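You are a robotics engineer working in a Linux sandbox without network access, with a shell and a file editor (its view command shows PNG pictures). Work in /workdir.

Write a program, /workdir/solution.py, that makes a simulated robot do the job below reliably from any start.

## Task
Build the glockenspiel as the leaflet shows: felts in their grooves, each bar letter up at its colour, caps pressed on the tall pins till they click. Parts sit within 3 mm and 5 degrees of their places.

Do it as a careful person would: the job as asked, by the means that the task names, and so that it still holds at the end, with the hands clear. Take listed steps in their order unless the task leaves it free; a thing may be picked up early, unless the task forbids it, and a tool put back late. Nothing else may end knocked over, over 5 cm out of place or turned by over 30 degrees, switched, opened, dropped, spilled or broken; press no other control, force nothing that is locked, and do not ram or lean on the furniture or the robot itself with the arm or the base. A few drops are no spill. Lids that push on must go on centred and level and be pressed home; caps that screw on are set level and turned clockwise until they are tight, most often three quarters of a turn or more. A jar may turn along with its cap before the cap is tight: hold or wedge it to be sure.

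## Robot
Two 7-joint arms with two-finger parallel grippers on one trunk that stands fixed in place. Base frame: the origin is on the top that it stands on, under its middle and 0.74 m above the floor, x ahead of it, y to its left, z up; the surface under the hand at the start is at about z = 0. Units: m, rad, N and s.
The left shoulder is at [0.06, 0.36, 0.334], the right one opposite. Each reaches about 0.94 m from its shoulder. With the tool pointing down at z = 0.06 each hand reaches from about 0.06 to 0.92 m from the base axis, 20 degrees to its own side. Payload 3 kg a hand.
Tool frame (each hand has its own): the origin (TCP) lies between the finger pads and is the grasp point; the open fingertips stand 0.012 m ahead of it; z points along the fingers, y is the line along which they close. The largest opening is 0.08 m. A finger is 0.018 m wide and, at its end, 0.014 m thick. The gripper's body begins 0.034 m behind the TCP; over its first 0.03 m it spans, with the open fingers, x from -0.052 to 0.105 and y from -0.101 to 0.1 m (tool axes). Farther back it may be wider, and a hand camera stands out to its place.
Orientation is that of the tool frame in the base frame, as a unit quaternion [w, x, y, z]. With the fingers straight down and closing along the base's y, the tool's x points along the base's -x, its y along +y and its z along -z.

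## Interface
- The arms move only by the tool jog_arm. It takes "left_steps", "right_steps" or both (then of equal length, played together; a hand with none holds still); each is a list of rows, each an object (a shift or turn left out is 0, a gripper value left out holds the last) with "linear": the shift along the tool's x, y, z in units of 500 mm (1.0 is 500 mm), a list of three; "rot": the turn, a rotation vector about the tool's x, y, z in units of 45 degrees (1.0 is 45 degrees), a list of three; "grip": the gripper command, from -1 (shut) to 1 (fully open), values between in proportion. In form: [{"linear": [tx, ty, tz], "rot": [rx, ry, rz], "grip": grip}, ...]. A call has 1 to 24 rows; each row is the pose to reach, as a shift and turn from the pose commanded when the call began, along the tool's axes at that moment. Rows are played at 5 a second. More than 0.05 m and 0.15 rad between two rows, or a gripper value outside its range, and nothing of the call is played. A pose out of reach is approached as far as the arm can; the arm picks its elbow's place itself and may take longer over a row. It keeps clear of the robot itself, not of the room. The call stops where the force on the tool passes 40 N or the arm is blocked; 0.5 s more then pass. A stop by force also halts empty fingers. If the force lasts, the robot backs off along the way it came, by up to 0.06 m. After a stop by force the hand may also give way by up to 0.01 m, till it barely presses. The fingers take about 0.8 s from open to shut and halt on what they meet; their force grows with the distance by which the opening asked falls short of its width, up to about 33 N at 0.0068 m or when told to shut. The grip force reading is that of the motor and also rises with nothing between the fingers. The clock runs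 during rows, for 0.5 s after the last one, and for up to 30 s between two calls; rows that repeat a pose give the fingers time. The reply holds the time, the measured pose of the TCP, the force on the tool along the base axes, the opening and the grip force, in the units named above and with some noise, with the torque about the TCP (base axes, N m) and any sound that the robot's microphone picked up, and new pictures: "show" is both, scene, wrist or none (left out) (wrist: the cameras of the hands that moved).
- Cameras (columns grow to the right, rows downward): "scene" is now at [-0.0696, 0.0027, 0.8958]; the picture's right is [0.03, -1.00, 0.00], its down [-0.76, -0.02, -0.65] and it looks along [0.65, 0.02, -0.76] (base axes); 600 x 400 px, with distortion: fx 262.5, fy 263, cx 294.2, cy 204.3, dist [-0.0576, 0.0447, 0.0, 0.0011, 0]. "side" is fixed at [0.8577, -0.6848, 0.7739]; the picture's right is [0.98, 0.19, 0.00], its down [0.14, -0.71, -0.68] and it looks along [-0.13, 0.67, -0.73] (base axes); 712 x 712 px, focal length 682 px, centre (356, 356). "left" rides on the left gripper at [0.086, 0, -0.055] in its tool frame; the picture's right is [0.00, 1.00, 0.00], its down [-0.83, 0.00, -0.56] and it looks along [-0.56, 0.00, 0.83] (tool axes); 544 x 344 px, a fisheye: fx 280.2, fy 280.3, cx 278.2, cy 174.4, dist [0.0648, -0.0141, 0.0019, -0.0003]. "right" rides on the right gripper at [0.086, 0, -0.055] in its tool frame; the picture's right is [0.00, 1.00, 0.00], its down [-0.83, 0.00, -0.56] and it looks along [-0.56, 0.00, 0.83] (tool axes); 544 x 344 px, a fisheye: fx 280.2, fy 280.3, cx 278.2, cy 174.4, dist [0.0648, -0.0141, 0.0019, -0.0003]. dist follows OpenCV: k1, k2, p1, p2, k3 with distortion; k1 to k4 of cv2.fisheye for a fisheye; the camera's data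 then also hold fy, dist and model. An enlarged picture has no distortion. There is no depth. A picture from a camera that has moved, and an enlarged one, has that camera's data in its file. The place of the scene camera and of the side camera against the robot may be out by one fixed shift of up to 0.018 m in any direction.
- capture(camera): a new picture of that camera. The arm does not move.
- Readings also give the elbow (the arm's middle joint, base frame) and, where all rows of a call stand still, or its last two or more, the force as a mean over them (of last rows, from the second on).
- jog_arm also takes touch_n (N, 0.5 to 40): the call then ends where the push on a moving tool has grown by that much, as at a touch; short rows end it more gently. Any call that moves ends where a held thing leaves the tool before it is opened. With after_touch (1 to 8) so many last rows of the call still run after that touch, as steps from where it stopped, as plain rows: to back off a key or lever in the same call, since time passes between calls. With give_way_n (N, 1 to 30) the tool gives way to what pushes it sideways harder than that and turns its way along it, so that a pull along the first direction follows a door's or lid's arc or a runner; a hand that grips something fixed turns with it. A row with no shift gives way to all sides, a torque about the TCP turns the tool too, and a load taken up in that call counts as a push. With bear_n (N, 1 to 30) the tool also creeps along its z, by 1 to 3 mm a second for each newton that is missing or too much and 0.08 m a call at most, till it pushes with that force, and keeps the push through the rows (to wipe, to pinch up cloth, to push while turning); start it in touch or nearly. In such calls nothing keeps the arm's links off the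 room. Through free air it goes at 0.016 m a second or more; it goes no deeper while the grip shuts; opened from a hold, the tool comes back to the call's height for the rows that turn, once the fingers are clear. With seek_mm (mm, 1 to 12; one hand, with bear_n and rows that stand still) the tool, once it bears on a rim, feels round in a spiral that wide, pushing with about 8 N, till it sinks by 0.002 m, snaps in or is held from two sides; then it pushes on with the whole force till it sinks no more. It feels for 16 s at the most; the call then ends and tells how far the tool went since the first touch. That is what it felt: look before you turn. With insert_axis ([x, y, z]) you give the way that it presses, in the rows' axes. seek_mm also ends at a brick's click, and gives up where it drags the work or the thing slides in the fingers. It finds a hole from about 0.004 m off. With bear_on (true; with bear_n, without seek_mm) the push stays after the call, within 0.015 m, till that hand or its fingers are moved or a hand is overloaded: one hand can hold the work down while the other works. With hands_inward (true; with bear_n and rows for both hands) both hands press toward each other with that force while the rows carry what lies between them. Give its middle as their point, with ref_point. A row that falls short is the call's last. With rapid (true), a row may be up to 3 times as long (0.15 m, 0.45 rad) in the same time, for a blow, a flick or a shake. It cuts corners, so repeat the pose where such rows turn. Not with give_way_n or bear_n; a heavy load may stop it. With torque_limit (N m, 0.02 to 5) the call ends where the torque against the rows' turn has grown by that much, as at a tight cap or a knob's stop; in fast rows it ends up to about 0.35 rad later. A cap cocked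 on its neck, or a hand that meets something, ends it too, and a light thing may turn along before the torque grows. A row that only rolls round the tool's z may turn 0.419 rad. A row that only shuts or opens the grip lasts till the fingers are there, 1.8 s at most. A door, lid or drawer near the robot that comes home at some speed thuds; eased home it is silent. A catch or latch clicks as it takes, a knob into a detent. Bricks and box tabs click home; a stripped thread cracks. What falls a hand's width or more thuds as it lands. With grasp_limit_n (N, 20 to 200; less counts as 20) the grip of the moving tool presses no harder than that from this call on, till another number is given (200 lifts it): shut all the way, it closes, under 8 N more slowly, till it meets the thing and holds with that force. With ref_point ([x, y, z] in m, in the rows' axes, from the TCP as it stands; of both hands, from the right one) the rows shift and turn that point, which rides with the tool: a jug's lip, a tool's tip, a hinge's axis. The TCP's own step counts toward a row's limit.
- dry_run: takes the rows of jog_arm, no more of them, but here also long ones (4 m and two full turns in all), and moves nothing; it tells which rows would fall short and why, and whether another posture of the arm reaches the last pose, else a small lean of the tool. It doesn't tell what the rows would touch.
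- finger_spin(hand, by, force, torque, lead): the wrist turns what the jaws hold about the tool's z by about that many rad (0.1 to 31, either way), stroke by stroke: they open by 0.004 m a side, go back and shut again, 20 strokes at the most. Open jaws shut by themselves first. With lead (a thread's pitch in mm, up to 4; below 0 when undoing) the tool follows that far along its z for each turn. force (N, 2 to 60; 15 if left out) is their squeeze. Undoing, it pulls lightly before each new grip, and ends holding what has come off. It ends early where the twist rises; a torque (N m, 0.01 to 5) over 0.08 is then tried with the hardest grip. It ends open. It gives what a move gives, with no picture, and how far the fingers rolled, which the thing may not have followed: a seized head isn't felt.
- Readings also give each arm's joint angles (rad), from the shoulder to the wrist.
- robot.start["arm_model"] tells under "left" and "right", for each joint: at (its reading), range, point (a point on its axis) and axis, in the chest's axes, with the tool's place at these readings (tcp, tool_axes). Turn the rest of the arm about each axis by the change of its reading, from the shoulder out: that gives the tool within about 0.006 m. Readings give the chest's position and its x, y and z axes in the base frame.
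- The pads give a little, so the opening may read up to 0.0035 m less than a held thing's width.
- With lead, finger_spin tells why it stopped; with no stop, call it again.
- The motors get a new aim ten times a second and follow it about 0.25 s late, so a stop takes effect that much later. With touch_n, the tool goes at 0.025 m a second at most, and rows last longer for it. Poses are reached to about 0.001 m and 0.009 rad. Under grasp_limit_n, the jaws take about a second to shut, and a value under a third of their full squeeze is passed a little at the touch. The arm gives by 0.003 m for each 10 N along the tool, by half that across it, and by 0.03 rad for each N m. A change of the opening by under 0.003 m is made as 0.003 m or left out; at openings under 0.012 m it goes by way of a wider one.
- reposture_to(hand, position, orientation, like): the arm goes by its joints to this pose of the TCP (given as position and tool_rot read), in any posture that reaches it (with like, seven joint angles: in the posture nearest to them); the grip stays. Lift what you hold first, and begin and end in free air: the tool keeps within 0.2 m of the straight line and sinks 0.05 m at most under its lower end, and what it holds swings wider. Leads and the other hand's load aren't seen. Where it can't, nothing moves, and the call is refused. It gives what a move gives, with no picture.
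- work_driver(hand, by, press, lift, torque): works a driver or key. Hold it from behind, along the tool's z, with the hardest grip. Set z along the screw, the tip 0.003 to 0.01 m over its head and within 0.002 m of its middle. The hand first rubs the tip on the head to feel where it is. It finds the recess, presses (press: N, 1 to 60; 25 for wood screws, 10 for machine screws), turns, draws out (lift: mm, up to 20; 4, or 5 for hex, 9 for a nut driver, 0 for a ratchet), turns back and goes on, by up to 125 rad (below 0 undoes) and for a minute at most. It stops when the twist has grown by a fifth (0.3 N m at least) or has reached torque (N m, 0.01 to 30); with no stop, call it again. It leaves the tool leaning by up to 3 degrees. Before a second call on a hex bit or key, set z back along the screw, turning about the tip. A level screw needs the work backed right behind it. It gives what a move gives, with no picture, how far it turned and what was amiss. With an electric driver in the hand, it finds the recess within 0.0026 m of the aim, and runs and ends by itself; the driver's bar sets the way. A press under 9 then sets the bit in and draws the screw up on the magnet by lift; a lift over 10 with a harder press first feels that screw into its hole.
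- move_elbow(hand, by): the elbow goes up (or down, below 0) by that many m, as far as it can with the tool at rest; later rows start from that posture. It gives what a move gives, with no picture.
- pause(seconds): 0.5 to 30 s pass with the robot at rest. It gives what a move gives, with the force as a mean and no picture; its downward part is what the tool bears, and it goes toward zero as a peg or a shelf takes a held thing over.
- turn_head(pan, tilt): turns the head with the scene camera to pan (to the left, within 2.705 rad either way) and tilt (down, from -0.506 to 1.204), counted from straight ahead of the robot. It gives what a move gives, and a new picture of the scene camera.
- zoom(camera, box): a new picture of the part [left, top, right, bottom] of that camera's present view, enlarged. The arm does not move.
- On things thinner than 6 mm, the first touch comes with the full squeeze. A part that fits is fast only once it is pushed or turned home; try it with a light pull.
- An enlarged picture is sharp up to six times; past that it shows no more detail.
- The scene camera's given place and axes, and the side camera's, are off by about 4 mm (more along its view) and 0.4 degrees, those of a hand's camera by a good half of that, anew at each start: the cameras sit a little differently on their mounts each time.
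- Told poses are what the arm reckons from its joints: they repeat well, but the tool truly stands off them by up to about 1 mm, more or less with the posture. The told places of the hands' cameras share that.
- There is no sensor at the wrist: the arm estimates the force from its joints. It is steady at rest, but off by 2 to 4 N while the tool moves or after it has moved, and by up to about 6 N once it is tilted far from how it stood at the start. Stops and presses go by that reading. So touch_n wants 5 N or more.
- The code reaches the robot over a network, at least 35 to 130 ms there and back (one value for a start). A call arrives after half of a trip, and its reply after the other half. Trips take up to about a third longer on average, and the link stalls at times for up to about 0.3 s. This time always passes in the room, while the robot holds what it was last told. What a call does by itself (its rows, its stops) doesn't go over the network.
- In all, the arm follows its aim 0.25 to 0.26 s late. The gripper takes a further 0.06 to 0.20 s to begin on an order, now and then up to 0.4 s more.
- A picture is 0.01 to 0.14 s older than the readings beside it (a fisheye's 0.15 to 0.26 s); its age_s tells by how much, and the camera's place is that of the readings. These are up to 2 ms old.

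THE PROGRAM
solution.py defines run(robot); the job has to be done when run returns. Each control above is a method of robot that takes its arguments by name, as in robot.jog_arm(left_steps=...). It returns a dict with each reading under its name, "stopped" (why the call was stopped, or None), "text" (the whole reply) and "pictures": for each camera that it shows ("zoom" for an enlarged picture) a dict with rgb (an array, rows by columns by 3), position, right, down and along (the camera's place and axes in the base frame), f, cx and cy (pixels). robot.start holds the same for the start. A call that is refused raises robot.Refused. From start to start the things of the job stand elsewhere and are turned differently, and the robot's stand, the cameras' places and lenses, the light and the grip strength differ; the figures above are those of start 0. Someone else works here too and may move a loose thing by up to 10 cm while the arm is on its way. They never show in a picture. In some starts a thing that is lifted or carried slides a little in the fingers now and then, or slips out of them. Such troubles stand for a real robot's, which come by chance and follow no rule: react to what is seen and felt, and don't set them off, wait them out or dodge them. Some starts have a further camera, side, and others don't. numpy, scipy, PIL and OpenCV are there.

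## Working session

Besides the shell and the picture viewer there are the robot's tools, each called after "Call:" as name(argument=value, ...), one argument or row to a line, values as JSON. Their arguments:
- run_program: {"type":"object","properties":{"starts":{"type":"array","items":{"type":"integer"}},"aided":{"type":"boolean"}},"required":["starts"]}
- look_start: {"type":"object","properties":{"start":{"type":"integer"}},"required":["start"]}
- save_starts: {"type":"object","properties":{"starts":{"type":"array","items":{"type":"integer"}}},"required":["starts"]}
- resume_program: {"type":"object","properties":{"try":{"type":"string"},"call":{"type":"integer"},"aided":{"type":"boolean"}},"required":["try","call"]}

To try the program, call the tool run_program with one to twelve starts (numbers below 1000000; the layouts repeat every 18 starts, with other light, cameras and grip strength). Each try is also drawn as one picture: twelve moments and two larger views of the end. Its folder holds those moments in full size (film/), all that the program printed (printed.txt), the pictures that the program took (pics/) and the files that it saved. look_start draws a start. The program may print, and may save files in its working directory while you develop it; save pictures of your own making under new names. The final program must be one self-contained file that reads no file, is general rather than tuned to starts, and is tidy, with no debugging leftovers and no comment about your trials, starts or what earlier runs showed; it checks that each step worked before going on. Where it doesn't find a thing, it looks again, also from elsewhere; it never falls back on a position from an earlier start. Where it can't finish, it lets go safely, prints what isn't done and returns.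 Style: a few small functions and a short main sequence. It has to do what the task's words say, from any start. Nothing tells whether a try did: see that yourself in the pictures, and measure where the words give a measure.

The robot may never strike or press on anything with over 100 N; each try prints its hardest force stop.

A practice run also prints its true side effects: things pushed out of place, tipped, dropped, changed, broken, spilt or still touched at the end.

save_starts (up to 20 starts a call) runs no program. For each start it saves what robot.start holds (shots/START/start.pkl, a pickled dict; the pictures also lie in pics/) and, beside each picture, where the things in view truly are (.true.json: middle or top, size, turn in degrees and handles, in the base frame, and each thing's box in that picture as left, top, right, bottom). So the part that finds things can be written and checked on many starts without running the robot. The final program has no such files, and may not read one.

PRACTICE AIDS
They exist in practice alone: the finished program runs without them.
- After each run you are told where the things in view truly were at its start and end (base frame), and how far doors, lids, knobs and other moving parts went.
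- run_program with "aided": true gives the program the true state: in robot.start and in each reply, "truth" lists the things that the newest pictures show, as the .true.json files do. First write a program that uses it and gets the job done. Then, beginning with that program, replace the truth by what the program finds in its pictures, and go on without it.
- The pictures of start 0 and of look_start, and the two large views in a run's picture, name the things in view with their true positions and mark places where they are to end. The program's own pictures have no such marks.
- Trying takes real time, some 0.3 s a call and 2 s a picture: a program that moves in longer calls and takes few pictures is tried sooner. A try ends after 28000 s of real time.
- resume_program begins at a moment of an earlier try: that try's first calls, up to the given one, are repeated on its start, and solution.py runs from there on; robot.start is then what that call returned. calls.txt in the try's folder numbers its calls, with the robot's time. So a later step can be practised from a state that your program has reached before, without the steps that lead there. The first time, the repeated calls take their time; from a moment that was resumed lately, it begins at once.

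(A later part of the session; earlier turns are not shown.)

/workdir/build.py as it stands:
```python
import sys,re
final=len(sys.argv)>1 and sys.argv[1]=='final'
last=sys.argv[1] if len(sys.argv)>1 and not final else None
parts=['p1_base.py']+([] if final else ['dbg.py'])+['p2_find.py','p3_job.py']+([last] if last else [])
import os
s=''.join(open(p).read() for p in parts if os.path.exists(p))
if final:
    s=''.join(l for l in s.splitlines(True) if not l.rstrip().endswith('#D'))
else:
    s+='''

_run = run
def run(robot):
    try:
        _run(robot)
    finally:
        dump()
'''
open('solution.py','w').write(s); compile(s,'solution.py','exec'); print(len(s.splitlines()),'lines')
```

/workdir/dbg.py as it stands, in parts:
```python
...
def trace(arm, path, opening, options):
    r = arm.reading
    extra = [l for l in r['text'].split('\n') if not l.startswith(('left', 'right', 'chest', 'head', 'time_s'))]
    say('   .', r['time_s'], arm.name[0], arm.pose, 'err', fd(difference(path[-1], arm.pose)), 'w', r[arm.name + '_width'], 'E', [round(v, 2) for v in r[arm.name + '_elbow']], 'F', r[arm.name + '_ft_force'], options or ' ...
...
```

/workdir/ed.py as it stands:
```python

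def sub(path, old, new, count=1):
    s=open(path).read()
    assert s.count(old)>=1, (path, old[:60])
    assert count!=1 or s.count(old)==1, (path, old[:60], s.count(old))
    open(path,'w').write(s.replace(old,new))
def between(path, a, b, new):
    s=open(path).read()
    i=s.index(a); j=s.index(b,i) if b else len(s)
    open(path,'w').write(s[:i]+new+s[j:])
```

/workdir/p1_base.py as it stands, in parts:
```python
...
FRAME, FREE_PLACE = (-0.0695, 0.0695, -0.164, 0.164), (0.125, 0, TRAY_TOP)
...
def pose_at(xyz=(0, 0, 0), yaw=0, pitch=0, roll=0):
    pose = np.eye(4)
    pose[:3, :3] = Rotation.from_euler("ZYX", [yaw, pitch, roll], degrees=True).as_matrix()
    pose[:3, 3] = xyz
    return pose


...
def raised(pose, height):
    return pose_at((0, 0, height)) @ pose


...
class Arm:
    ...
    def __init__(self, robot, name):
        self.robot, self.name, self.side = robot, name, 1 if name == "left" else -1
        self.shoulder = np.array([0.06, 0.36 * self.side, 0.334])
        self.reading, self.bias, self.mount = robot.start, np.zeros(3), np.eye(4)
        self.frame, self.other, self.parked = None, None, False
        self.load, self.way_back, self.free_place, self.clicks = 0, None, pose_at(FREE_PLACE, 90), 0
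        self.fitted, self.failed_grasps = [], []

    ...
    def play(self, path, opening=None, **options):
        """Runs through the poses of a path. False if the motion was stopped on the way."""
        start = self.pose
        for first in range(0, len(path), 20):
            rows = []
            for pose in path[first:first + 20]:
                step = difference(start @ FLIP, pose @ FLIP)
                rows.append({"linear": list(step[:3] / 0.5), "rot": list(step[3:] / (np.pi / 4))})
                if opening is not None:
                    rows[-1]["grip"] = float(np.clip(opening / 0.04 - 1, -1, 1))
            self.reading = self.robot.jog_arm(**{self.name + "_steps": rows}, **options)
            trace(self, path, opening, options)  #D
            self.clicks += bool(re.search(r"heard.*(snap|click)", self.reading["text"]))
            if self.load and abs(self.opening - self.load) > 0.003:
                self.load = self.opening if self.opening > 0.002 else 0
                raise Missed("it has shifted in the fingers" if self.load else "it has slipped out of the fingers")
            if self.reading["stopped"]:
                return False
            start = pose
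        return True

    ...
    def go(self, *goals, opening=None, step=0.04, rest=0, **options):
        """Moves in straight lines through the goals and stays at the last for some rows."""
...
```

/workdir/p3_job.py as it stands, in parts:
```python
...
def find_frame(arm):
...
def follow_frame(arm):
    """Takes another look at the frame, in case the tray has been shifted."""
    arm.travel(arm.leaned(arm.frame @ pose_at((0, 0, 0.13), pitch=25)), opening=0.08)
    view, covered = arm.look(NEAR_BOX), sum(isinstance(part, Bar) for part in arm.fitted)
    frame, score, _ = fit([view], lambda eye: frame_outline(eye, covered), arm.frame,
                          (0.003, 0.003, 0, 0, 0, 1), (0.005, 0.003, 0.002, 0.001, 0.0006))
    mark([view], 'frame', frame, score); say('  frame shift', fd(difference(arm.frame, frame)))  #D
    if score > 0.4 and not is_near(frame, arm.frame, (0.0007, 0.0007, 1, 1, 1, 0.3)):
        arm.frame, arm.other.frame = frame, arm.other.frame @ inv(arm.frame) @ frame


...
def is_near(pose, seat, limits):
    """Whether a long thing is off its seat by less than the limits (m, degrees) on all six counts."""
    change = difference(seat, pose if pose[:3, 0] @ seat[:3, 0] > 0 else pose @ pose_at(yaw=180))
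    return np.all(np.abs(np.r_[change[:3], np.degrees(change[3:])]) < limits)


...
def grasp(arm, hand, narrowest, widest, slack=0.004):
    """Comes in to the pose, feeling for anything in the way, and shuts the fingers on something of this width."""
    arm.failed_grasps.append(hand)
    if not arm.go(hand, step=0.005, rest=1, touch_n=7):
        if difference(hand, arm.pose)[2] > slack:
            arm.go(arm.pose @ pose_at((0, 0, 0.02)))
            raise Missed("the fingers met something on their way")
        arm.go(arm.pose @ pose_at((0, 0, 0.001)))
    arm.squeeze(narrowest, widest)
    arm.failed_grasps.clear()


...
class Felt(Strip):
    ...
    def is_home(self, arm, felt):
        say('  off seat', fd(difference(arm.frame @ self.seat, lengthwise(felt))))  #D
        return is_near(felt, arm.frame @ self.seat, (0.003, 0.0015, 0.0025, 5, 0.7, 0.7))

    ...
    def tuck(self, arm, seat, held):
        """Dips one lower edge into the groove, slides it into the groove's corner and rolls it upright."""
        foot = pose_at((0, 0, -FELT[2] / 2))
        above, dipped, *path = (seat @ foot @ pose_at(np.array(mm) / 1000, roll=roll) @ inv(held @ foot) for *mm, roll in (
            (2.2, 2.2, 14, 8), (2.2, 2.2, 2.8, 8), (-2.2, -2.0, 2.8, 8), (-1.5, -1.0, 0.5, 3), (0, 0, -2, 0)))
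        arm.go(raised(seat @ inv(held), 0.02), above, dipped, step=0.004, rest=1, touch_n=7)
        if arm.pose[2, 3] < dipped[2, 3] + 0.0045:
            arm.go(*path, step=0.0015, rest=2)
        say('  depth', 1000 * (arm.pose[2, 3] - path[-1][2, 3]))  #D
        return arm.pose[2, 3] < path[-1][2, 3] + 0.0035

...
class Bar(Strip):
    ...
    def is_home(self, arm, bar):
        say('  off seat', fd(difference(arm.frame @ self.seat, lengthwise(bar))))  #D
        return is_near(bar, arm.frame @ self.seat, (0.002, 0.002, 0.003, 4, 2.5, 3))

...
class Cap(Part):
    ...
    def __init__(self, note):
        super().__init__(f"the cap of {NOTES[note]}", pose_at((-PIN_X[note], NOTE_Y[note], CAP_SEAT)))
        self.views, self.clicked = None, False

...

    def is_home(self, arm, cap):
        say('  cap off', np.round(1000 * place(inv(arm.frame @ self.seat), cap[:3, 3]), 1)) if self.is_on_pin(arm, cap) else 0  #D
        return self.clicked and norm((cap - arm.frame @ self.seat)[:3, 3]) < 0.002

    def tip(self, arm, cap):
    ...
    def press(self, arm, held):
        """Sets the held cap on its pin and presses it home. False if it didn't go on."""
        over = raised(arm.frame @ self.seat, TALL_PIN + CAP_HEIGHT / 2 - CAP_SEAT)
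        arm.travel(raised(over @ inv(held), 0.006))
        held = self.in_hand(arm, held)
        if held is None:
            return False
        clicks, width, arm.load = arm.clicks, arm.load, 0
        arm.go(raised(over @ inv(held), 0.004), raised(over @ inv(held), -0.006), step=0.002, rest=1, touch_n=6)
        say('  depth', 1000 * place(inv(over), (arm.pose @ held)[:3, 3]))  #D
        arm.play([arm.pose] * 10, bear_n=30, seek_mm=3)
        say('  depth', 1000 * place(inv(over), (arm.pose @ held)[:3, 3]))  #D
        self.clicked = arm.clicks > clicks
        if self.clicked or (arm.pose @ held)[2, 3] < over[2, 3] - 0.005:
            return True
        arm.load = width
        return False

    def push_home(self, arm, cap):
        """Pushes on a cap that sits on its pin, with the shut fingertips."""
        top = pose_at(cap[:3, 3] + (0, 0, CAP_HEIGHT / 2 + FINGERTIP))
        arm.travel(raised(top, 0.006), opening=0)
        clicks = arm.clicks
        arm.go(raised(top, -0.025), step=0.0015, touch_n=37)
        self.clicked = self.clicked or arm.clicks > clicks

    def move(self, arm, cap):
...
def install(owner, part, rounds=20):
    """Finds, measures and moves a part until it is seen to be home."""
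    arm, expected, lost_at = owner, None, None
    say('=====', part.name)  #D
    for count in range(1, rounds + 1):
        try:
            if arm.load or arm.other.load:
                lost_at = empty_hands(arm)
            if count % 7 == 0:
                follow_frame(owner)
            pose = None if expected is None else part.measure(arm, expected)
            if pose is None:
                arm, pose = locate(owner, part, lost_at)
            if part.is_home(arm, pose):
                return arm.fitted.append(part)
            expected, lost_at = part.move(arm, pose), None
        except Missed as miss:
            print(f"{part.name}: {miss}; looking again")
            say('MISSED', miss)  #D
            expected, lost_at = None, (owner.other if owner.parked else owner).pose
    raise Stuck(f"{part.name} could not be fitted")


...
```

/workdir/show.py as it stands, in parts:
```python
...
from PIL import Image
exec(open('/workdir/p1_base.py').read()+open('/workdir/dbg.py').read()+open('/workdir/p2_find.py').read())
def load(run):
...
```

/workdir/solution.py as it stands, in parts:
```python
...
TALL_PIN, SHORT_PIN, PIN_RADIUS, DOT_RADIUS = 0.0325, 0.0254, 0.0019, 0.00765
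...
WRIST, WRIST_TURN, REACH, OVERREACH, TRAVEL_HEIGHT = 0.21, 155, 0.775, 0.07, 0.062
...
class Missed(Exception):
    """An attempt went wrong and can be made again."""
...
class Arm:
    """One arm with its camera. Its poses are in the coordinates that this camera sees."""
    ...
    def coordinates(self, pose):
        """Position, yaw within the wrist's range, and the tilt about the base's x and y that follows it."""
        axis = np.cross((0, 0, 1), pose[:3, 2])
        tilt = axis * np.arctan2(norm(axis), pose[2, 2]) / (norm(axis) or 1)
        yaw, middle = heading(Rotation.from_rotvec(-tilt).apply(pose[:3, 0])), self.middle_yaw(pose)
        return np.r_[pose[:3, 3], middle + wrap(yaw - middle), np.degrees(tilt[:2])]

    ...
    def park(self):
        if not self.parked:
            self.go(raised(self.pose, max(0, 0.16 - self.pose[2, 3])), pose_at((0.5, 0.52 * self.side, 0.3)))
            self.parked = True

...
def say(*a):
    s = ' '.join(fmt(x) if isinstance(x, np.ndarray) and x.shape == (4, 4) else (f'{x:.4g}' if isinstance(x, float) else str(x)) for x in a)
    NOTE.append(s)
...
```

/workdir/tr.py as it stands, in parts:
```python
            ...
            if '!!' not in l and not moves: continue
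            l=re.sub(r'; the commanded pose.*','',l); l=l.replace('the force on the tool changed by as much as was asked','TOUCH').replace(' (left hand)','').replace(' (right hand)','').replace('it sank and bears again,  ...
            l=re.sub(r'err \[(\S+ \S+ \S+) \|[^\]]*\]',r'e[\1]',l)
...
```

```bash
cd /workdir && f=$(grep -l "touch_n': 37} !! heard" runs/02[01]*/trace.txt); echo $f; grep -B22 -A8 "touch_n': 37} !! heard" $f | grep -v "   view" | sed 's/E \[[^]]*\]//; s/the right tool went since the first touch/went/' | cut -c1-230 | head -40
```

```text
runs/020_start62/trace.txt
  plan (1.0, '(596.1 -276.5 28.9 | 30.03 0.00 0.00)', (330, 0, 0, 51))
   . 964 r (596.2 -276.4 50.1 | 30.27 -0.11 -0.03) err [0.15 0.03 -0.84 | -0.03 -0.11 0.23] w 0.0211  F [0.6, 0.8, -0.5]  
   . 965.7 r (595.7 -276.2 29.3 | 29.91 0.00 0.00) err [-0.18 0.46 0.36 | 0.00 0.00 -0.13] w 0.0211  F [1.5, 0.7, 0.9] {'touch_n': 7} 
   . 967.1 r (595.6 -276.6 29.3 | 29.91 0.00 0.00) err [-0.29 -0.30 0.00 | 0.00 0.00 0.00] w 0.0121  F [0.5, 0.7, 0.3]  
   . 968.3 r (595.7 -276.8 99.9 | 29.91 0.00 0.00) err [-0.01 -0.22 -0.18 | 0.00 0.00 0.00] w 0.0121  F [0.5, -0.2, -1.3]  
   . 971 r (548.3 -80.0 94.0 | 0.34 0.00 0.00) err [-0.25 0.25 -0.08 | 0.00 0.00 0.31] w 0.0132  F [0.9, 0.5, 1.3]  
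 fit cap [120] (548.6 -79.7 85.2 | 0.30 -0.09 -0.04) 0.97
  in hand (-0.0 0.0 -8.9 | -0.00 -0.05 0.00) (0.0 0.0 -9.0 | 0.00 0.00 0.00)
   . 973.2 r (549.0 -79.9 87.4 | -0.23 0.00 0.00) err [0.46 0.33 5.35 | 0.00 -0.05 -0.26] w 0.0132  F [0.8, 1.9, 0.4] {'touch_n': 6} !! stopped in row 8 (right hand): the force on the tool changed by as much as was asked; the comm
  depth [ 0.46785487  0.32914486 -0.64710473]
   . 977 r (549.0 -79.7 72.0 | -0.23 -0.46 0.34) err [-0.00 0.20 -15.40 | 0.34 -0.46 0.00] w 0.0134  F [1.2, 0.5, 5.1] {'bear_n': 30, 'seek_mm': 3} !! went: [-0.0002, 0.0001, -0.0146] / stopped in row 10 (right hand): it sank and 
  depth [  0.53953519   0.58252445 -16.04686218]
   . 979 r (548.8 -79.7 72.4 | -0.23 -0.46 0.34) err [-0.20 0.00 0.40 | 0.00 0.00 -0.00] w 0.0196  F [2.7, 0.4, 0.9]  
   . 980 r (548.6 -80.2 98.3 | -0.23 -0.46 0.34) err [-0.21 -0.51 -1.81 | -0.00 0.00 -0.00] w 0.0196  F [2.5, 1.6, -0.2]  
   . 982.5 r (549.4 -79.8 130.4 | -34.91 0.11 -0.03) err [0.50 0.86 -0.22 | -0.03 0.11 0.09] w 0.0396  F [0.8, 0.7, 0.2]  
   . 985.5 r (548.2 -80.0 130.8 | 34.91 0.03 -0.11) err [-0.20 0.36 0.25 | -0.11 0.03 -0.09] w 0.0396  F [0.1, 0.4, -0.8]  
 fit cap [121, 122] (547.7 -80.0 70.9 | 0.04 0.81 0.09) 0.70
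  cap off [-0.8  0.2  0.3]
   . 988.2 r (547.9 -79.7 97.3 | 0.23 0.23 -0.11) err [0.19 0.37 -0.10 | -0.11 0.23 0.23] w 0  F [-0.1, 0.6, -0.1]  
   . 992 r (547.9 -79.9 91.1 | -0.00 -0.34 0.23) err [0.19 0.17 24.70 | 0.23 -0.34 0.00] w 0  F [2.1, 0.7, 2.7] {'touch_n': 37} !! heard: snap / stopped in row 16 (right hand): the force on the tool changed by as much as was asked
   . 992.8 r (547.5 -80.7 99.3 | -0.11 -0.34 0.11) err [-0.40 -0.80 -0.75 | -0.11 -0.00 -0.11] w 0  F [0.5, -0.4, -0.5]  
   . 995.3 r (549.3 -80.0 130.6 | -35.02 0.07 -0.14) err [0.48 0.61 0.04 | -0.14 0.07 -0.02] w 0.04  F [1.2, 0.5, -1.6]  
   . 998.4 r (548.4 -80.1 131.2 | 34.91 0.22 0.07) err [-0.01 0.15 0.60 | 0.07 0.22 -0.09] w 0.04  F [0.6, -0.5, -0.5]  
 fit cap [123, 124] (548.3 -80.2 69.6 | 0.03 1.09 -0.18) 0.66
  cap off [-0.3  0.  -1. ]
===== the cap of low C
```

```bash
cd /workdir && python3 - <<'EOF'
from ed import *
sub('p1_base.py','self.load, self.way_back, self.free_place, self.clicks = 0, None, pose_at(FREE_PLACE, 90), 0','self.load, self.way_back, self.free_place, self.heard_click = 0, None, pose_at(FREE_PLACE, 90), False')
sub('p1_base.py','self.clicks += bool(','self.heard_click |= bool(')
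sub('p3_job.py','self.views, self.clicked = None, False','self.views, self.pushes = None, 0')
sub('p3_job.py','''        return self.clicked and norm((cap - arm.frame @ self.seat)[:3, 3]) < 0.002
''','''        off = (cap - arm.frame @ self.seat)[:3, 3]
        return norm(off) < 0.002 and (arm.heard_click or self.pushes > 1 and off[2] < 0)
''')
sub('p3_job.py','''    def is_home(self, arm, cap):
''','''    def is_home(self, arm, cap):
        """It has to be seen at its seat, and to have clicked or to go no deeper under the hardest push."""
''')
sub('p3_job.py','clicks, width, arm.load = arm.clicks, arm.load, 0','width, arm.load, arm.heard_click, self.pushes = arm.load, 0, False, 0')
sub('p3_job.py','''        self.clicked = arm.clicks > clicks
        if self.clicked or (arm''','''        if arm.heard_click or (arm''')
sub('p3_job.py','''        clicks = arm.clicks
        arm.go(raised(top, -0.025), step=0.0015, touch_n=37)
        self.clicked = self.clicked or arm.clicks > clicks
''','''        arm.go(raised(top, -0.025), step=0.0015, touch_n=37)
        self.pushes += 1
''')
sub('p3_job.py','    arm.failed_grasps.clear()\n','    arm.failed_grasps = [failed for failed in arm.failed_grasps if norm((failed - hand)[:2, 3]) > 0.04]\n')
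sub('p3_job.py','(0, 0, -2, 0)))','(0, 0, -1, 0)))')
sub('p3_job.py','if score > 0.4 and not is_near(frame, arm.frame','if score > 0.3 and not is_near(frame, arm.frame')
EOF
grep -n "clicks\|clicked\|heard_click" p*.py; python3 build.py; cat e7.py | head -40; python3 show.py 21_83 2 1.0 111 112 152r 153r
```

```text
p1_base.py:332:        self.load, self.way_back, self.free_place, self.heard_click = 0, None, pose_at(FREE_PLACE, 90), False
p1_base.py:369:            self.heard_click |= bool(re.search(r"heard.*(snap|click)", self.reading["text"]))
p3_job.py:501:        """It has to be seen at its seat, and to have clicked or to go no deeper under the hardest push."""
p3_job.py:504:        return norm(off) < 0.002 and (arm.heard_click or self.pushes > 1 and off[2] < 0)
p3_job.py:542:        width, arm.load, arm.heard_click, self.pushes = arm.load, 0, False, 0
p3_job.py:547:        if arm.heard_click or (arm.pose @ held)[2, 3] < over[2, 3] - 0.005:
1388 lines


def run(robot):
    left, right = Arm(robot, "left"), Arm(robot, "right")
    left.other, right.other, left.fitted = right, left, right.fitted
    find_frame(right); arm = right
    part = Cap(0)
    guess = arm.frame @ pose_at((0.124, -0.456, -0.031))
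    global put_back
    def put_back(arm, h):
        arm.go(raised(arm.pose, 0.03), rest=3); print('HELD', arm.opening); raise Stuck('done')
    for k in range(10):
        cap = part.measure(arm, guess)
        if cap is None: return print('lost')
        print('cap', fmt(cap), round(heading(cap[:3, 2])))
        try:
            guess = part.move(arm, cap); print('  shoved', fmt(guess))
        except Missed as m:
            print('  ', m); guess = cap
        except Stuck: return
```

View /workdir/tmp/m1.png

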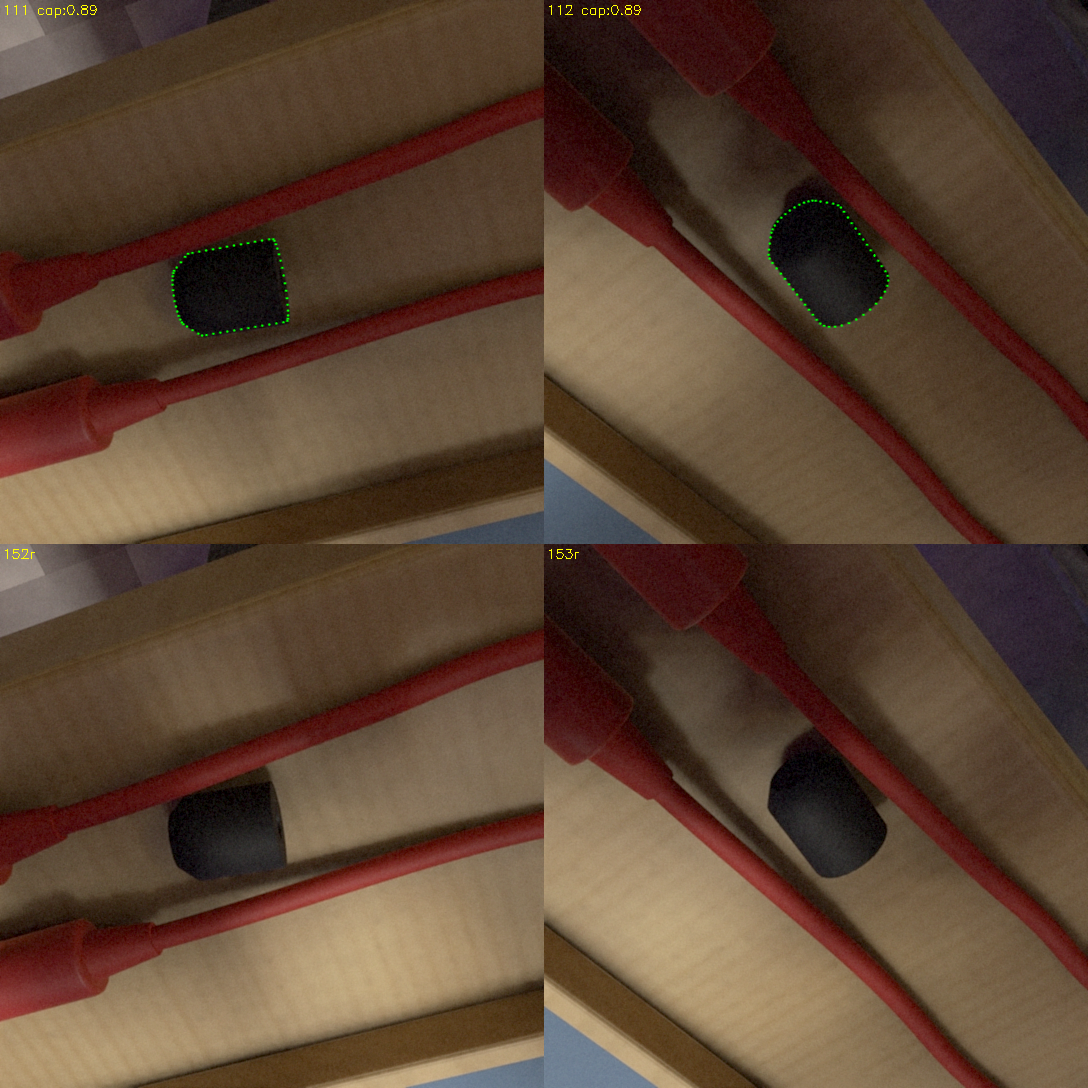

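```bash
cd /workdir && python3 - <<'EOF'
from ed import *
sub('p3_job.py','width, arm.load, arm.heard_click, self.pushes = arm.load, 0, False, 0','width, arm.load = arm.load, 0')
sub('p3_job.py','''        over = raised(arm.frame @ self.seat, TALL_PIN''','''        arm.heard_click, self.pushes = False, 0
        over = raised(arm.frame @ self.seat, TALL_PIN''')
sub('p3_job.py','''            expected, lost_at = None, (owner.other if owner.parked else owner).pose
''','''            arm = owner.other if owner.parked else owner
            seat, lost_at = arm.frame @ part.seat, arm.pose
            expected = seat if norm((seat - lost_at)[:2, 3]) < 0.008 and not arm.load else None
''')
EOF
cat > e8.py <<'EOF'


# ---- practice only: lets go of each cap once on its way to the pin, to exercise the recovery
import random, builtins
def print(*a):
    if "purpose" not in str(a) and "looking again" not in str(a): builtins.print(*a)
def inject(part, rng):
    normal = part.press
    def dropping(holder, held):
        part.press = normal
        holder.heard_click = False
        goal = holder.frame @ part.seat
        z = holder.frame[2, 3] + TRAVEL_HEIGHT
        a, b = holder.coordinates(holder.pose), holder.coordinates(goal)
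        u = min(1.0, rng.uniform(0.15, 1.05))
        c = a + u * (b - a); c[2] = z; a[2] = z
        P = lambda c: pose_at(c[:3], c[3])
        holder.go(P(a), step=0.025)
        holder.go(P(c))
        say('DROP', u, inv(holder.frame) @ holder.pose)
        holder.load = 0
        d = c + (b - a) * min(0.1, 1 - u); d[2] = z
        holder.go(P(d), opening=0.04, rest=2)
        raise Missed('dropped on purpose')
    part.press = dropping

def run(robot):
    left, right = Arm(robot, "left"), Arm(robot, "right")
    left.other, right.other, left.fitted = right, left, right.fitted
    rng = random.Random(str(robot.start['left_position']) + 'c')
    steps = [(right, Felt(side)) for side in (-1, 1)]
    steps += [(right if note < 4 else left, Bar(note)) for note in range(8)]
    steps += [(right if note < 4 else left, Cap(note)) for note in reversed(range(8))]
    find_frame(left); find_frame(right)
    for arm, part in steps:
        if isinstance(part, Cap): inject(part, rng)
        try:
            install(arm, part)
        except Stuck as trouble:
            print('FAILED', trouble)
            break
    left.park(); right.park()
EOF
python3 build.py e8.py
```

```text
1433 lines
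```

Call:
run_program(
  starts=[68,65,64,55,60,71],
)

```text
start 68: the program ran to its end; ended at 2691 s after 1381 calls; force stops 0; side effects: none; picture: runs/022_start68/film.png
truly, at the start (base frame, m): felt strip middle [0.722, 0.01, 0.019], turned 90.0 degrees; felt strip middle [0.769, 0.01, 0.019], turned 90.0 degrees; low c chime bar middle [0.63, -0.28, 0.024], turned -180.0 degrees; d chime bar middle [0.52, -0.28, 0.024], turned -180.0 degrees; e chime bar middle [0.685, -0.28, 0.024], turned 180.0 degrees; f chime bar middle [0.575, -0.28, 0.024], turned -180.0 degrees; g chime bar middle [0.63, 0.3, 0.024], turned -180.0 degrees; a chime bar middle [0.52, 0.3, 0.024], turned -180.0 degrees; b chime bar middle [0.685, 0.3, 0.024], turned -180.0 degrees; high c chime bar middle [0.575, 0.3, 0.024], turned -180.0 degrees; pin cap middle [0.779, -0.193, 0.019], turned 144.0 degrees; pin cap middle [0.73, -0.276, 0.019], turned -121.0 degrees; pin cap middle [0.784, -0.31, 0.019], turned -179.0 degrees; pin cap middle [0.719, -0.446, 0.007], turned -103.0 degrees; pin cap middle [0.758, 0.21, 0.021], turned -90.0 degrees; pin cap middle [0.808, 0.245, 0.007], turned 14.0 degrees
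truly, at the end (base frame, m): felt strip middle [0.566, 0.009, 0.045], turned 87.0 degrees; felt strip middle [0.623, 0.009, 0.045], turned 93.0 degrees; low c chime bar middle [0.595, -0.116, 0.055], turned 90.0 degrees; d chime bar middle [0.595, -0.08, 0.055], turned 90.0 degrees; e chime bar middle [0.594, -0.045, 0.055], turned 90.0 degrees; f chime bar middle [0.594, -0.009, 0.055], turned 90.0 degrees; g chime bar middle [0.595, 0.029, 0.055], turned 90.0 degrees; a chime bar middle [0.595, 0.063, 0.055], turned 90.0 degrees; b chime bar middle [0.595, 0.101, 0.055], turned 90.0 degrees; high c chime bar middle [0.595, 0.136, 0.055], turned 90.0 degrees; pin cap middle [0.55, -0.044, 0.071], turned -84.0 degrees; pin cap middle [0.554, 0.028, 0.071], turned -84.0 degrees; pin cap middle [0.552, -0.008, 0.071], turned 22.0 degrees; pin cap middle [0.719, -0.447, 0.007], turned -103.0 degrees; pin cap middle [0.558, 0.1, 0.071], turned -65.0 degrees; pin cap middle [0.556, 0.064, 0.071], turned 62.0 degrees
FAILED the cap of D was not found

start 65: the program ran to its end; ended at 2659 s after 1269 calls; force stops 1, the hardest at 40 N; side effects: none; picture: runs/022_start65/film.png
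truly, at the start (base frame, m): felt strip middle [0.722, 0.06, 0.019], turned 90.0 degrees; felt strip middle [0.769, 0.06, 0.019], turned 90.0 degrees; low c chime bar middle [0.63, -0.23, 0.024], turned 180.0 degrees; d chime bar middle [0.52, -0.23, 0.024], turned 180.0 degrees; e chime bar middle [0.685, -0.23, 0.024], turned 180.0 degrees; f chime bar middle [0.575, -0.23, 0.024], turned 180.0 degrees; g chime bar middle [0.63, 0.35, 0.024], turned 180.0 degrees; a chime bar middle [0.52, 0.35, 0.024], turned 180.0 degrees; b chime bar middle [0.685, 0.35, 0.024], turned 180.0 degrees; high c chime bar middle [0.575, 0.35, 0.024], turned 180.0 degrees; pin cap middle [0.727, -0.162, 0.019], turned 174.0 degrees; pin cap middle [0.729, -0.204, 0.019], turned 97.0 degrees; pin cap middle [0.757, -0.298, 0.019], turned 72.0 degrees; pin cap middle [0.726, -0.398, 0.007], turned -98.0 degrees; pin cap middle [0.822, 0.284, 0.007], turned -53.0 degrees; pin cap middle [0.808, 0.307, 0.009], turned -24.0 degrees
truly, at the end (base frame, m): felt strip middle [0.613, 0.052, 0.045], turned 91.0 degrees; felt strip middle [0.67, 0.057, 0.045], turned 97.0 degrees; low c chime bar middle [0.652, -0.072, 0.055], turned 94.0 degrees; d chime bar middle [0.649, -0.036, 0.055], turned 94.0 degrees; e chime bar middle [0.646, 0.0, 0.055], turned 94.0 degrees; f chime bar middle [0.644, 0.037, 0.055], turned 94.0 degrees; g chime bar middle [0.641, 0.073, 0.055], turned 94.0 degrees; a chime bar middle [0.639, 0.109, 0.055], turned 93.0 degrees; b chime bar middle [0.636, 0.145, 0.055], turned 93.0 degrees; high c chime bar middle [0.633, 0.18, 0.055], turned 93.0 degrees; pin cap middle [0.6, 0.07, 0.071], turned -171.0 degrees; pin cap middle [0.6, 0.106, 0.071], turned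 -172.0 degrees; pin cap middle [0.601, 0.034, 0.071], turned -62.0 degrees; pin cap middle [0.608, 0.055, 0.063], turned -43.0 degrees; pin cap middle [0.61, 0.232, 0.021], turned -98.0 degrees; pin cap middle [0.599, 0.142, 0.071], turned -20.0 degrees
FAILED the cap of E was not found

start 64: the program ran to its end; ended at 1996 s after 986 calls; force stops 0; side effects: none; picture: runs/022_start64/film.png
truly, at the start (base frame, m): felt strip middle [0.772, -0.04, 0.019], turned 90.0 degrees; felt strip middle [0.819, -0.04, 0.019], turned 90.0 degrees; low c chime bar middle [0.68, -0.33, 0.024], turned -180.0 degrees; d chime bar middle [0.57, -0.33, 0.024], turned -180.0 degrees; e chime bar middle [0.735, -0.33, 0.024], turned 180.0 degrees; f chime bar middle [0.625, -0.33, 0.024], turned -180.0 degrees; g chime bar middle [0.68, 0.25, 0.024], turned -180.0 degrees; a chime bar middle [0.57, 0.25, 0.024], turned -180.0 degrees; b chime bar middle [0.735, 0.25, 0.024], turned -180.0 degrees; high c chime bar middle [0.625, 0.25, 0.024], turned -180.0 degrees; pin cap middle [0.769, -0.259, 0.019], turned 166.0 degrees; pin cap middle [0.775, -0.316, 0.019], turned 164.0 degrees; pin cap middle [0.841, -0.35, 0.019], turned -99.0 degrees; pin cap middle [0.817, -0.419, 0.019], turned 147.0 degrees; pin cap middle [0.848, 0.178, 0.019], turned -98.0 degrees; pin cap middle [0.808, 0.21, 0.021], turned -90.0 degrees
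truly, at the end (base frame, m): felt strip middle [0.616, -0.04, 0.045], turned 87.0 degrees; felt strip middle [0.672, -0.041, 0.045], turned 93.0 degrees; low c chime bar middle [0.644, -0.167, 0.055], turned 90.0 degrees; d chime bar middle [0.644, -0.13, 0.055], turned 90.0 degrees; e chime bar middle [0.645, -0.094, 0.055], turned 90.0 degrees; f chime bar middle [0.644, -0.059, 0.055], turned 89.0 degrees; g chime bar middle [0.645, -0.023, 0.055], turned 90.0 degrees; a chime bar middle [0.644, 0.013, 0.055], turned 91.0 degrees; b chime bar middle [0.645, 0.049, 0.055], turned 89.0 degrees; high c chime bar middle [0.645, 0.086, 0.055], turned 90.0 degrees; pin cap middle [0.598, -0.131, 0.071], turned 94.0 degrees; pin cap middle [0.6, -0.095, 0.071], turned 159.0 degrees; pin cap middle [0.604, -0.023, 0.071], turned -141.0 degrees; pin cap middle [0.602, -0.059, 0.071], turned 152.0 degrees; pin cap middle [0.606, 0.013, 0.071], turned 122.0 degrees; pin cap middle [0.613, 0.03, 0.062], turned 53.0 degrees
FAILED the cap of low C was not found

start 55: the program ran to its end; ended at 1568 s after 787 calls; force stops 0; side effects: none; picture: runs/022_start55/film.png
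truly, at the start (base frame, m): felt strip middle [0.722, -0.04, 0.019], turned 90.0 degrees; felt strip middle [0.769, -0.04, 0.019], turned 90.0 degrees; low c chime bar middle [0.63, -0.33, 0.024], turned -180.0 degrees; d chime bar middle [0.52, -0.33, 0.024], turned -180.0 degrees; e chime bar middle [0.685, -0.33, 0.024], turned 180.0 degrees; f chime bar middle [0.575, -0.33, 0.024], turned -180.0 degrees; g chime bar middle [0.63, 0.25, 0.024], turned -180.0 degrees; a chime bar middle [0.52, 0.25, 0.024], turned -180.0 degrees; b chime bar middle [0.685, 0.25, 0.024], turned -180.0 degrees; high c chime bar middle [0.575, 0.25, 0.024], turned -180.0 degrees; pin cap middle [0.758, -0.24, 0.021], turned -90.0 degrees; pin cap middle [0.721, -0.292, 0.019], turned 106.0 degrees; pin cap middle [0.794, -0.458, 0.007], turned -145.0 degrees; pin cap middle [0.687, -0.457, 0.007], turned 131.0 degrees; pin cap middle [0.758, 0.16, 0.021], turned -90.0 degrees; pin cap middle [0.814, 0.189, 0.007], turned -98.0 degrees
truly, at the end (base frame, m): felt strip middle [0.566, -0.041, 0.045], turned 87.0 degrees; felt strip middle [0.623, -0.039, 0.045], turned 93.0 degrees; low c chime bar middle [0.594, -0.166, 0.055], turned 90.0 degrees; d chime bar middle [0.595, -0.13, 0.055], turned 90.0 degrees; e chime bar middle [0.595, -0.094, 0.055], turned 90.0 degrees; f chime bar middle [0.595, -0.059, 0.055], turned 90.0 degrees; g chime bar middle [0.595, -0.022, 0.055], turned 89.0 degrees; a chime bar middle [0.594, 0.013, 0.055], turned 90.0 degrees; b chime bar middle [0.595, 0.051, 0.055], turned 90.0 degrees; high c chime bar middle [0.595, 0.086, 0.055], turned 90.0 degrees; pin cap middle [0.556, 0.014, 0.071], turned -90.0 degrees; pin cap middle [0.552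, -0.058, 0.071], turned 151.0 degrees; pin cap middle [0.574, -0.149, 0.062], turned -157.0 degrees; pin cap middle [0.554, -0.022, 0.071], turned 58.0 degrees; pin cap middle [0.576, 0.109, 0.059], turned -84.0 degrees; pin cap middle [0.572, 0.12, 0.047], turned 76.0 degrees
FAILED the cap of E was not found

start 60: the program ran to its end; ended at 1854 s after 936 calls; force stops 0; side effects: none; picture: runs/022_start60/film.png
truly, at the start (base frame, m): felt strip middle [0.722, 0.01, 0.019], turned 90.0 degrees; felt strip middle [0.769, 0.01, 0.019], turned 90.0 degrees; low c chime bar middle [0.63, -0.28, 0.024], turned 180.0 degrees; d chime bar middle [0.52, -0.28, 0.024], turned 180.0 degrees; e chime bar middle [0.685, -0.28, 0.024], turned 180.0 degrees; f chime bar middle [0.575, -0.28, 0.024], turned 180.0 degrees; g chime bar middle [0.63, 0.3, 0.024], turned 180.0 degrees; a chime bar middle [0.52, 0.3, 0.024], turned 180.0 degrees; b chime bar middle [0.685, 0.3, 0.024], turned 180.0 degrees; high c chime bar middle [0.575, 0.3, 0.024], turned 180.0 degrees; pin cap middle [0.743, -0.216, 0.019], turned -173.0 degrees; pin cap middle [0.731, -0.258, 0.019], turned 34.0 degrees; pin cap middle [0.786, -0.342, 0.019], turned -79.0 degrees; pin cap middle [0.816, -0.361, 0.007], turned -111.0 degrees; pin cap middle [0.786, 0.211, 0.019], turned 129.0 degrees; pin cap middle [0.799, 0.245, 0.019], turned 160.0 degrees
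truly, at the end (base frame, m): felt strip middle [0.566, 0.01, 0.045], turned 87.0 degrees; felt strip middle [0.624, 0.009, 0.045], turned 93.0 degrees; low c chime bar middle [0.595, -0.116, 0.055], turned 90.0 degrees; d chime bar middle [0.595, -0.08, 0.055], turned 90.0 degrees; e chime bar middle [0.594, -0.043, 0.055], turned 90.0 degrees; f chime bar middle [0.595, -0.008, 0.055], turned 90.0 degrees; g chime bar middle [0.595, 0.028, 0.055], turned 90.0 degrees; a chime bar middle [0.595, 0.064, 0.055], turned 90.0 degrees; b chime bar middle [0.596, 0.101, 0.055], turned 90.0 degrees; high c chime bar middle [0.595, 0.137, 0.055], turned 89.0 degrees; pin cap middle [0.551, -0.044, 0.071], turned 154.0 degrees; pin cap middle [0.553, -0.008, 0.071], turned 143.0 degrees; pin cap middle [0.557, 0.064, 0.071], turned -153.0 degrees; pin cap middle [0.555, 0.028, 0.071], turned -151.0 degrees; pin cap middle [0.559, 0.1, 0.071], turned 63.0 degrees; pin cap middle [0.573, 0.184, 0.019], turned 4.0 degrees
FAILED the cap of D was not found

start 71: the program ran to its end; ended at 2081 s after 989 calls; force stops 0; side effects: none; picture: runs/022_start71/film.png
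truly, at the start (base frame, m): felt strip middle [0.722, 0.01, 0.019], turned 90.0 degrees; felt strip middle [0.769, 0.01, 0.019], turned 90.0 degrees; low c chime bar middle [0.63, -0.28, 0.024], turned 180.0 degrees; d chime bar middle [0.52, -0.28, 0.024], turned 180.0 degrees; e chime bar middle [0.685, -0.28, 0.024], turned 180.0 degrees; f chime bar middle [0.575, -0.28, 0.024], turned 180.0 degrees; g chime bar middle [0.63, 0.3, 0.024], turned 180.0 degrees; a chime bar middle [0.52, 0.3, 0.024], turned 180.0 degrees; b chime bar middle [0.685, 0.3, 0.024], turned 180.0 degrees; high c chime bar middle [0.575, 0.3, 0.024], turned 180.0 degrees; pin cap middle [0.816, -0.184, 0.007], turned 25.0 degrees; pin cap middle [0.837, -0.287, 0.007], turned 134.0 degrees; pin cap middle [0.745, -0.297, 0.019], turned -134.0 degrees; pin cap middle [0.745, -0.408, 0.007], turned -59.0 degrees; pin cap middle [0.758, 0.21, 0.021], turned -90.0 degrees; pin cap middle [0.779, 0.254, 0.019], turned 152.0 degrees
truly, at the end (base frame, m): felt strip middle [0.566, 0.009, 0.045], turned 87.0 degrees; felt strip middle [0.623, 0.01, 0.045], turned 93.0 degrees; low c chime bar middle [0.594, -0.117, 0.055], turned 90.0 degrees; d chime bar middle [0.595, -0.081, 0.055], turned 90.0 degrees; e chime bar middle [0.595, -0.045, 0.055], turned 90.0 degrees; f chime bar middle [0.595, -0.009, 0.055], turned 89.0 degrees; g chime bar middle [0.594, 0.028, 0.055], turned 90.0 degrees; a chime bar middle [0.595, 0.064, 0.055], turned 90.0 degrees; b chime bar middle [0.595, 0.099, 0.055], turned 90.0 degrees; high c chime bar middle [0.594, 0.136, 0.055], turned 90.0 degrees; pin cap middle [0.562, -0.028, 0.063], turned -117.0 degrees; pin cap middle [0.553, -0.009, 0.071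], turned 65.0 degrees; pin cap middle [0.555, 0.027, 0.071], turned -124.0 degrees; pin cap middle [0.557, 0.063, 0.071], turned 131.0 degrees; pin cap middle [0.583, 0.116, 0.062], turned -61.0 degrees; pin cap middle [0.559, 0.099, 0.071], turned 63.0 degrees
FAILED the cap of E was not found
```

```bash
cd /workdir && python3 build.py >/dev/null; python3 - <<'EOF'
import glob,re
print('natural slips:')
for d in sorted(glob.glob('/workdir/runs/01[67]*')+glob.glob('/workdir/runs/02[01]*')):
    L=open(d+'/trace.txt').read().split('\n'); part=''
    for i,l in enumerate(L):
        if l.startswith('====='): part=l[6:]
        if l.startswith('MISSED it has sl'):
            mv=[x for x in L[max(0,i-8):i] if x.startswith('   .')][-2:]
            print(d[-11:].replace('_start',':'),part[-10:],' -> '.join(re.search(r'\. (\S+) . \((\S+ \S+ \S+)',x).expand(r'\1 (\2)') for x in mv), 'LEFT' if 'left the' in mv[-1] or 'leaves' in mv[-1] else mv[-1].split('!!')[-1][:60] if '!!' in mv[-1] else '')
EOF
```

```text
natural slips:
016:21  of high C 703.9 (561.1 135.4 119.9) -> 706.7 (595.7 299.6 61.3) LEFT
016:27 e far felt 124.4 (768.3 -62.5 30.7) -> 125.8 (768.3 -61.9 100.7) LEFT
016:27 e cap of A 614 (598.0 294.3 100.7) -> 615.2 (572.8 154.3 100.1) LEFT
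016:27 e cap of G 1066 (591.8 -279.6 52.8) -> 1067 (592.8 -279.8 55.3) LEFT
017:20 bar F 265 (575.6 -280.9 33.9) -> 266.2 (574.7 -281.3 98.3) LEFT
017:20 e cap of G 653.9 (778.5 424.5 51.7) -> 655.4 (720.8 385.3 52.2) LEFT
017:22 bar E 293.9 (684.6 -280.9 33.7) -> 295.2 (684.3 -281.6 101.3) LEFT
017:22 bar F 341.1 (575.3 -281.1 33.7) -> 342.1 (575.3 -280.8 98.5) LEFT
017:22 bar B 450.6 (684.4 312.0 99.4) -> 451.7 (657.6 247.7 100.0) LEFT
017:23 bar D 217.8 (685.7 -330.8 33.8) -> 218.9 (684.5 -331.5 99.1) LEFT
020:62 bar G 300.3 (630.9 300.1 32.6) -> 301.6 (630.7 300.3 99.5) LEFT
020:64 bar E 274 (734.9 -331.2 38.5) -> 274.7 (735.2 -331.0 70.1) LEFT
020:66 e cap of F 769.1 (758.8 -139.2 29.7) -> 770.4 (759.0 -139.5 99.2) LEFT
020:66 e cap of F 797.9 (794.9 -160.0 51.7) -> 800.5 (691.3 -194.5 52.7) LEFT
020:66 p of low C 1025 (796.2 -273.6 51.8) -> 1028 (654.5 -241.3 52.1) LEFT
020:67 bar high C 396.6 (576.5 299.8 31.7) -> 397.8 (576.0 300.2 99.2) LEFT
020:67 bar high C 416.9 (576.3 300.4 100.0) -> 418.6 (585.7 221.9 99.7) LEFT
020:70  of high C 627.9 (683.1 426.9 52.1) -> 630.8 (623.2 338.8 51.5) LEFT
020:70 e cap of B 743.8 (780.2 274.7 52.0) -> 745 (759.0 277.8 52.1) LEFT
020:70 e cap of G 995.1 (597.5 295.8 100.2) -> 996.2 (578.6 175.1 99.7) LEFT
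021:57 bar E 240.1 (684.0 -279.6 99.4) -> 241.3 (658.7 -214.3 99.8) LEFT
021:71 bar E 238.1 (684.7 -280.1 33.2) -> 239.3 (683.9 -280.8 99.1) LEFT
021:72 bar E 231 (683.9 -280.4 32.1) -> 232.2 (684.0 -281.2 99.7) LEFT
021:72 bar high C 399.5 (576.3 300.9 31.5) -> 400.8 (575.9 302.2 100.4) LEFT
021:83  near felt 81.2 (721.9 -11.5 100.3) -> 82.8 (565.0 -11.5 100.9) LEFT
021:83 bar D 341.1 (520.3 -229.4 33.7) -> 342.2 (520.3 -229.4 100.6) LEFT
```

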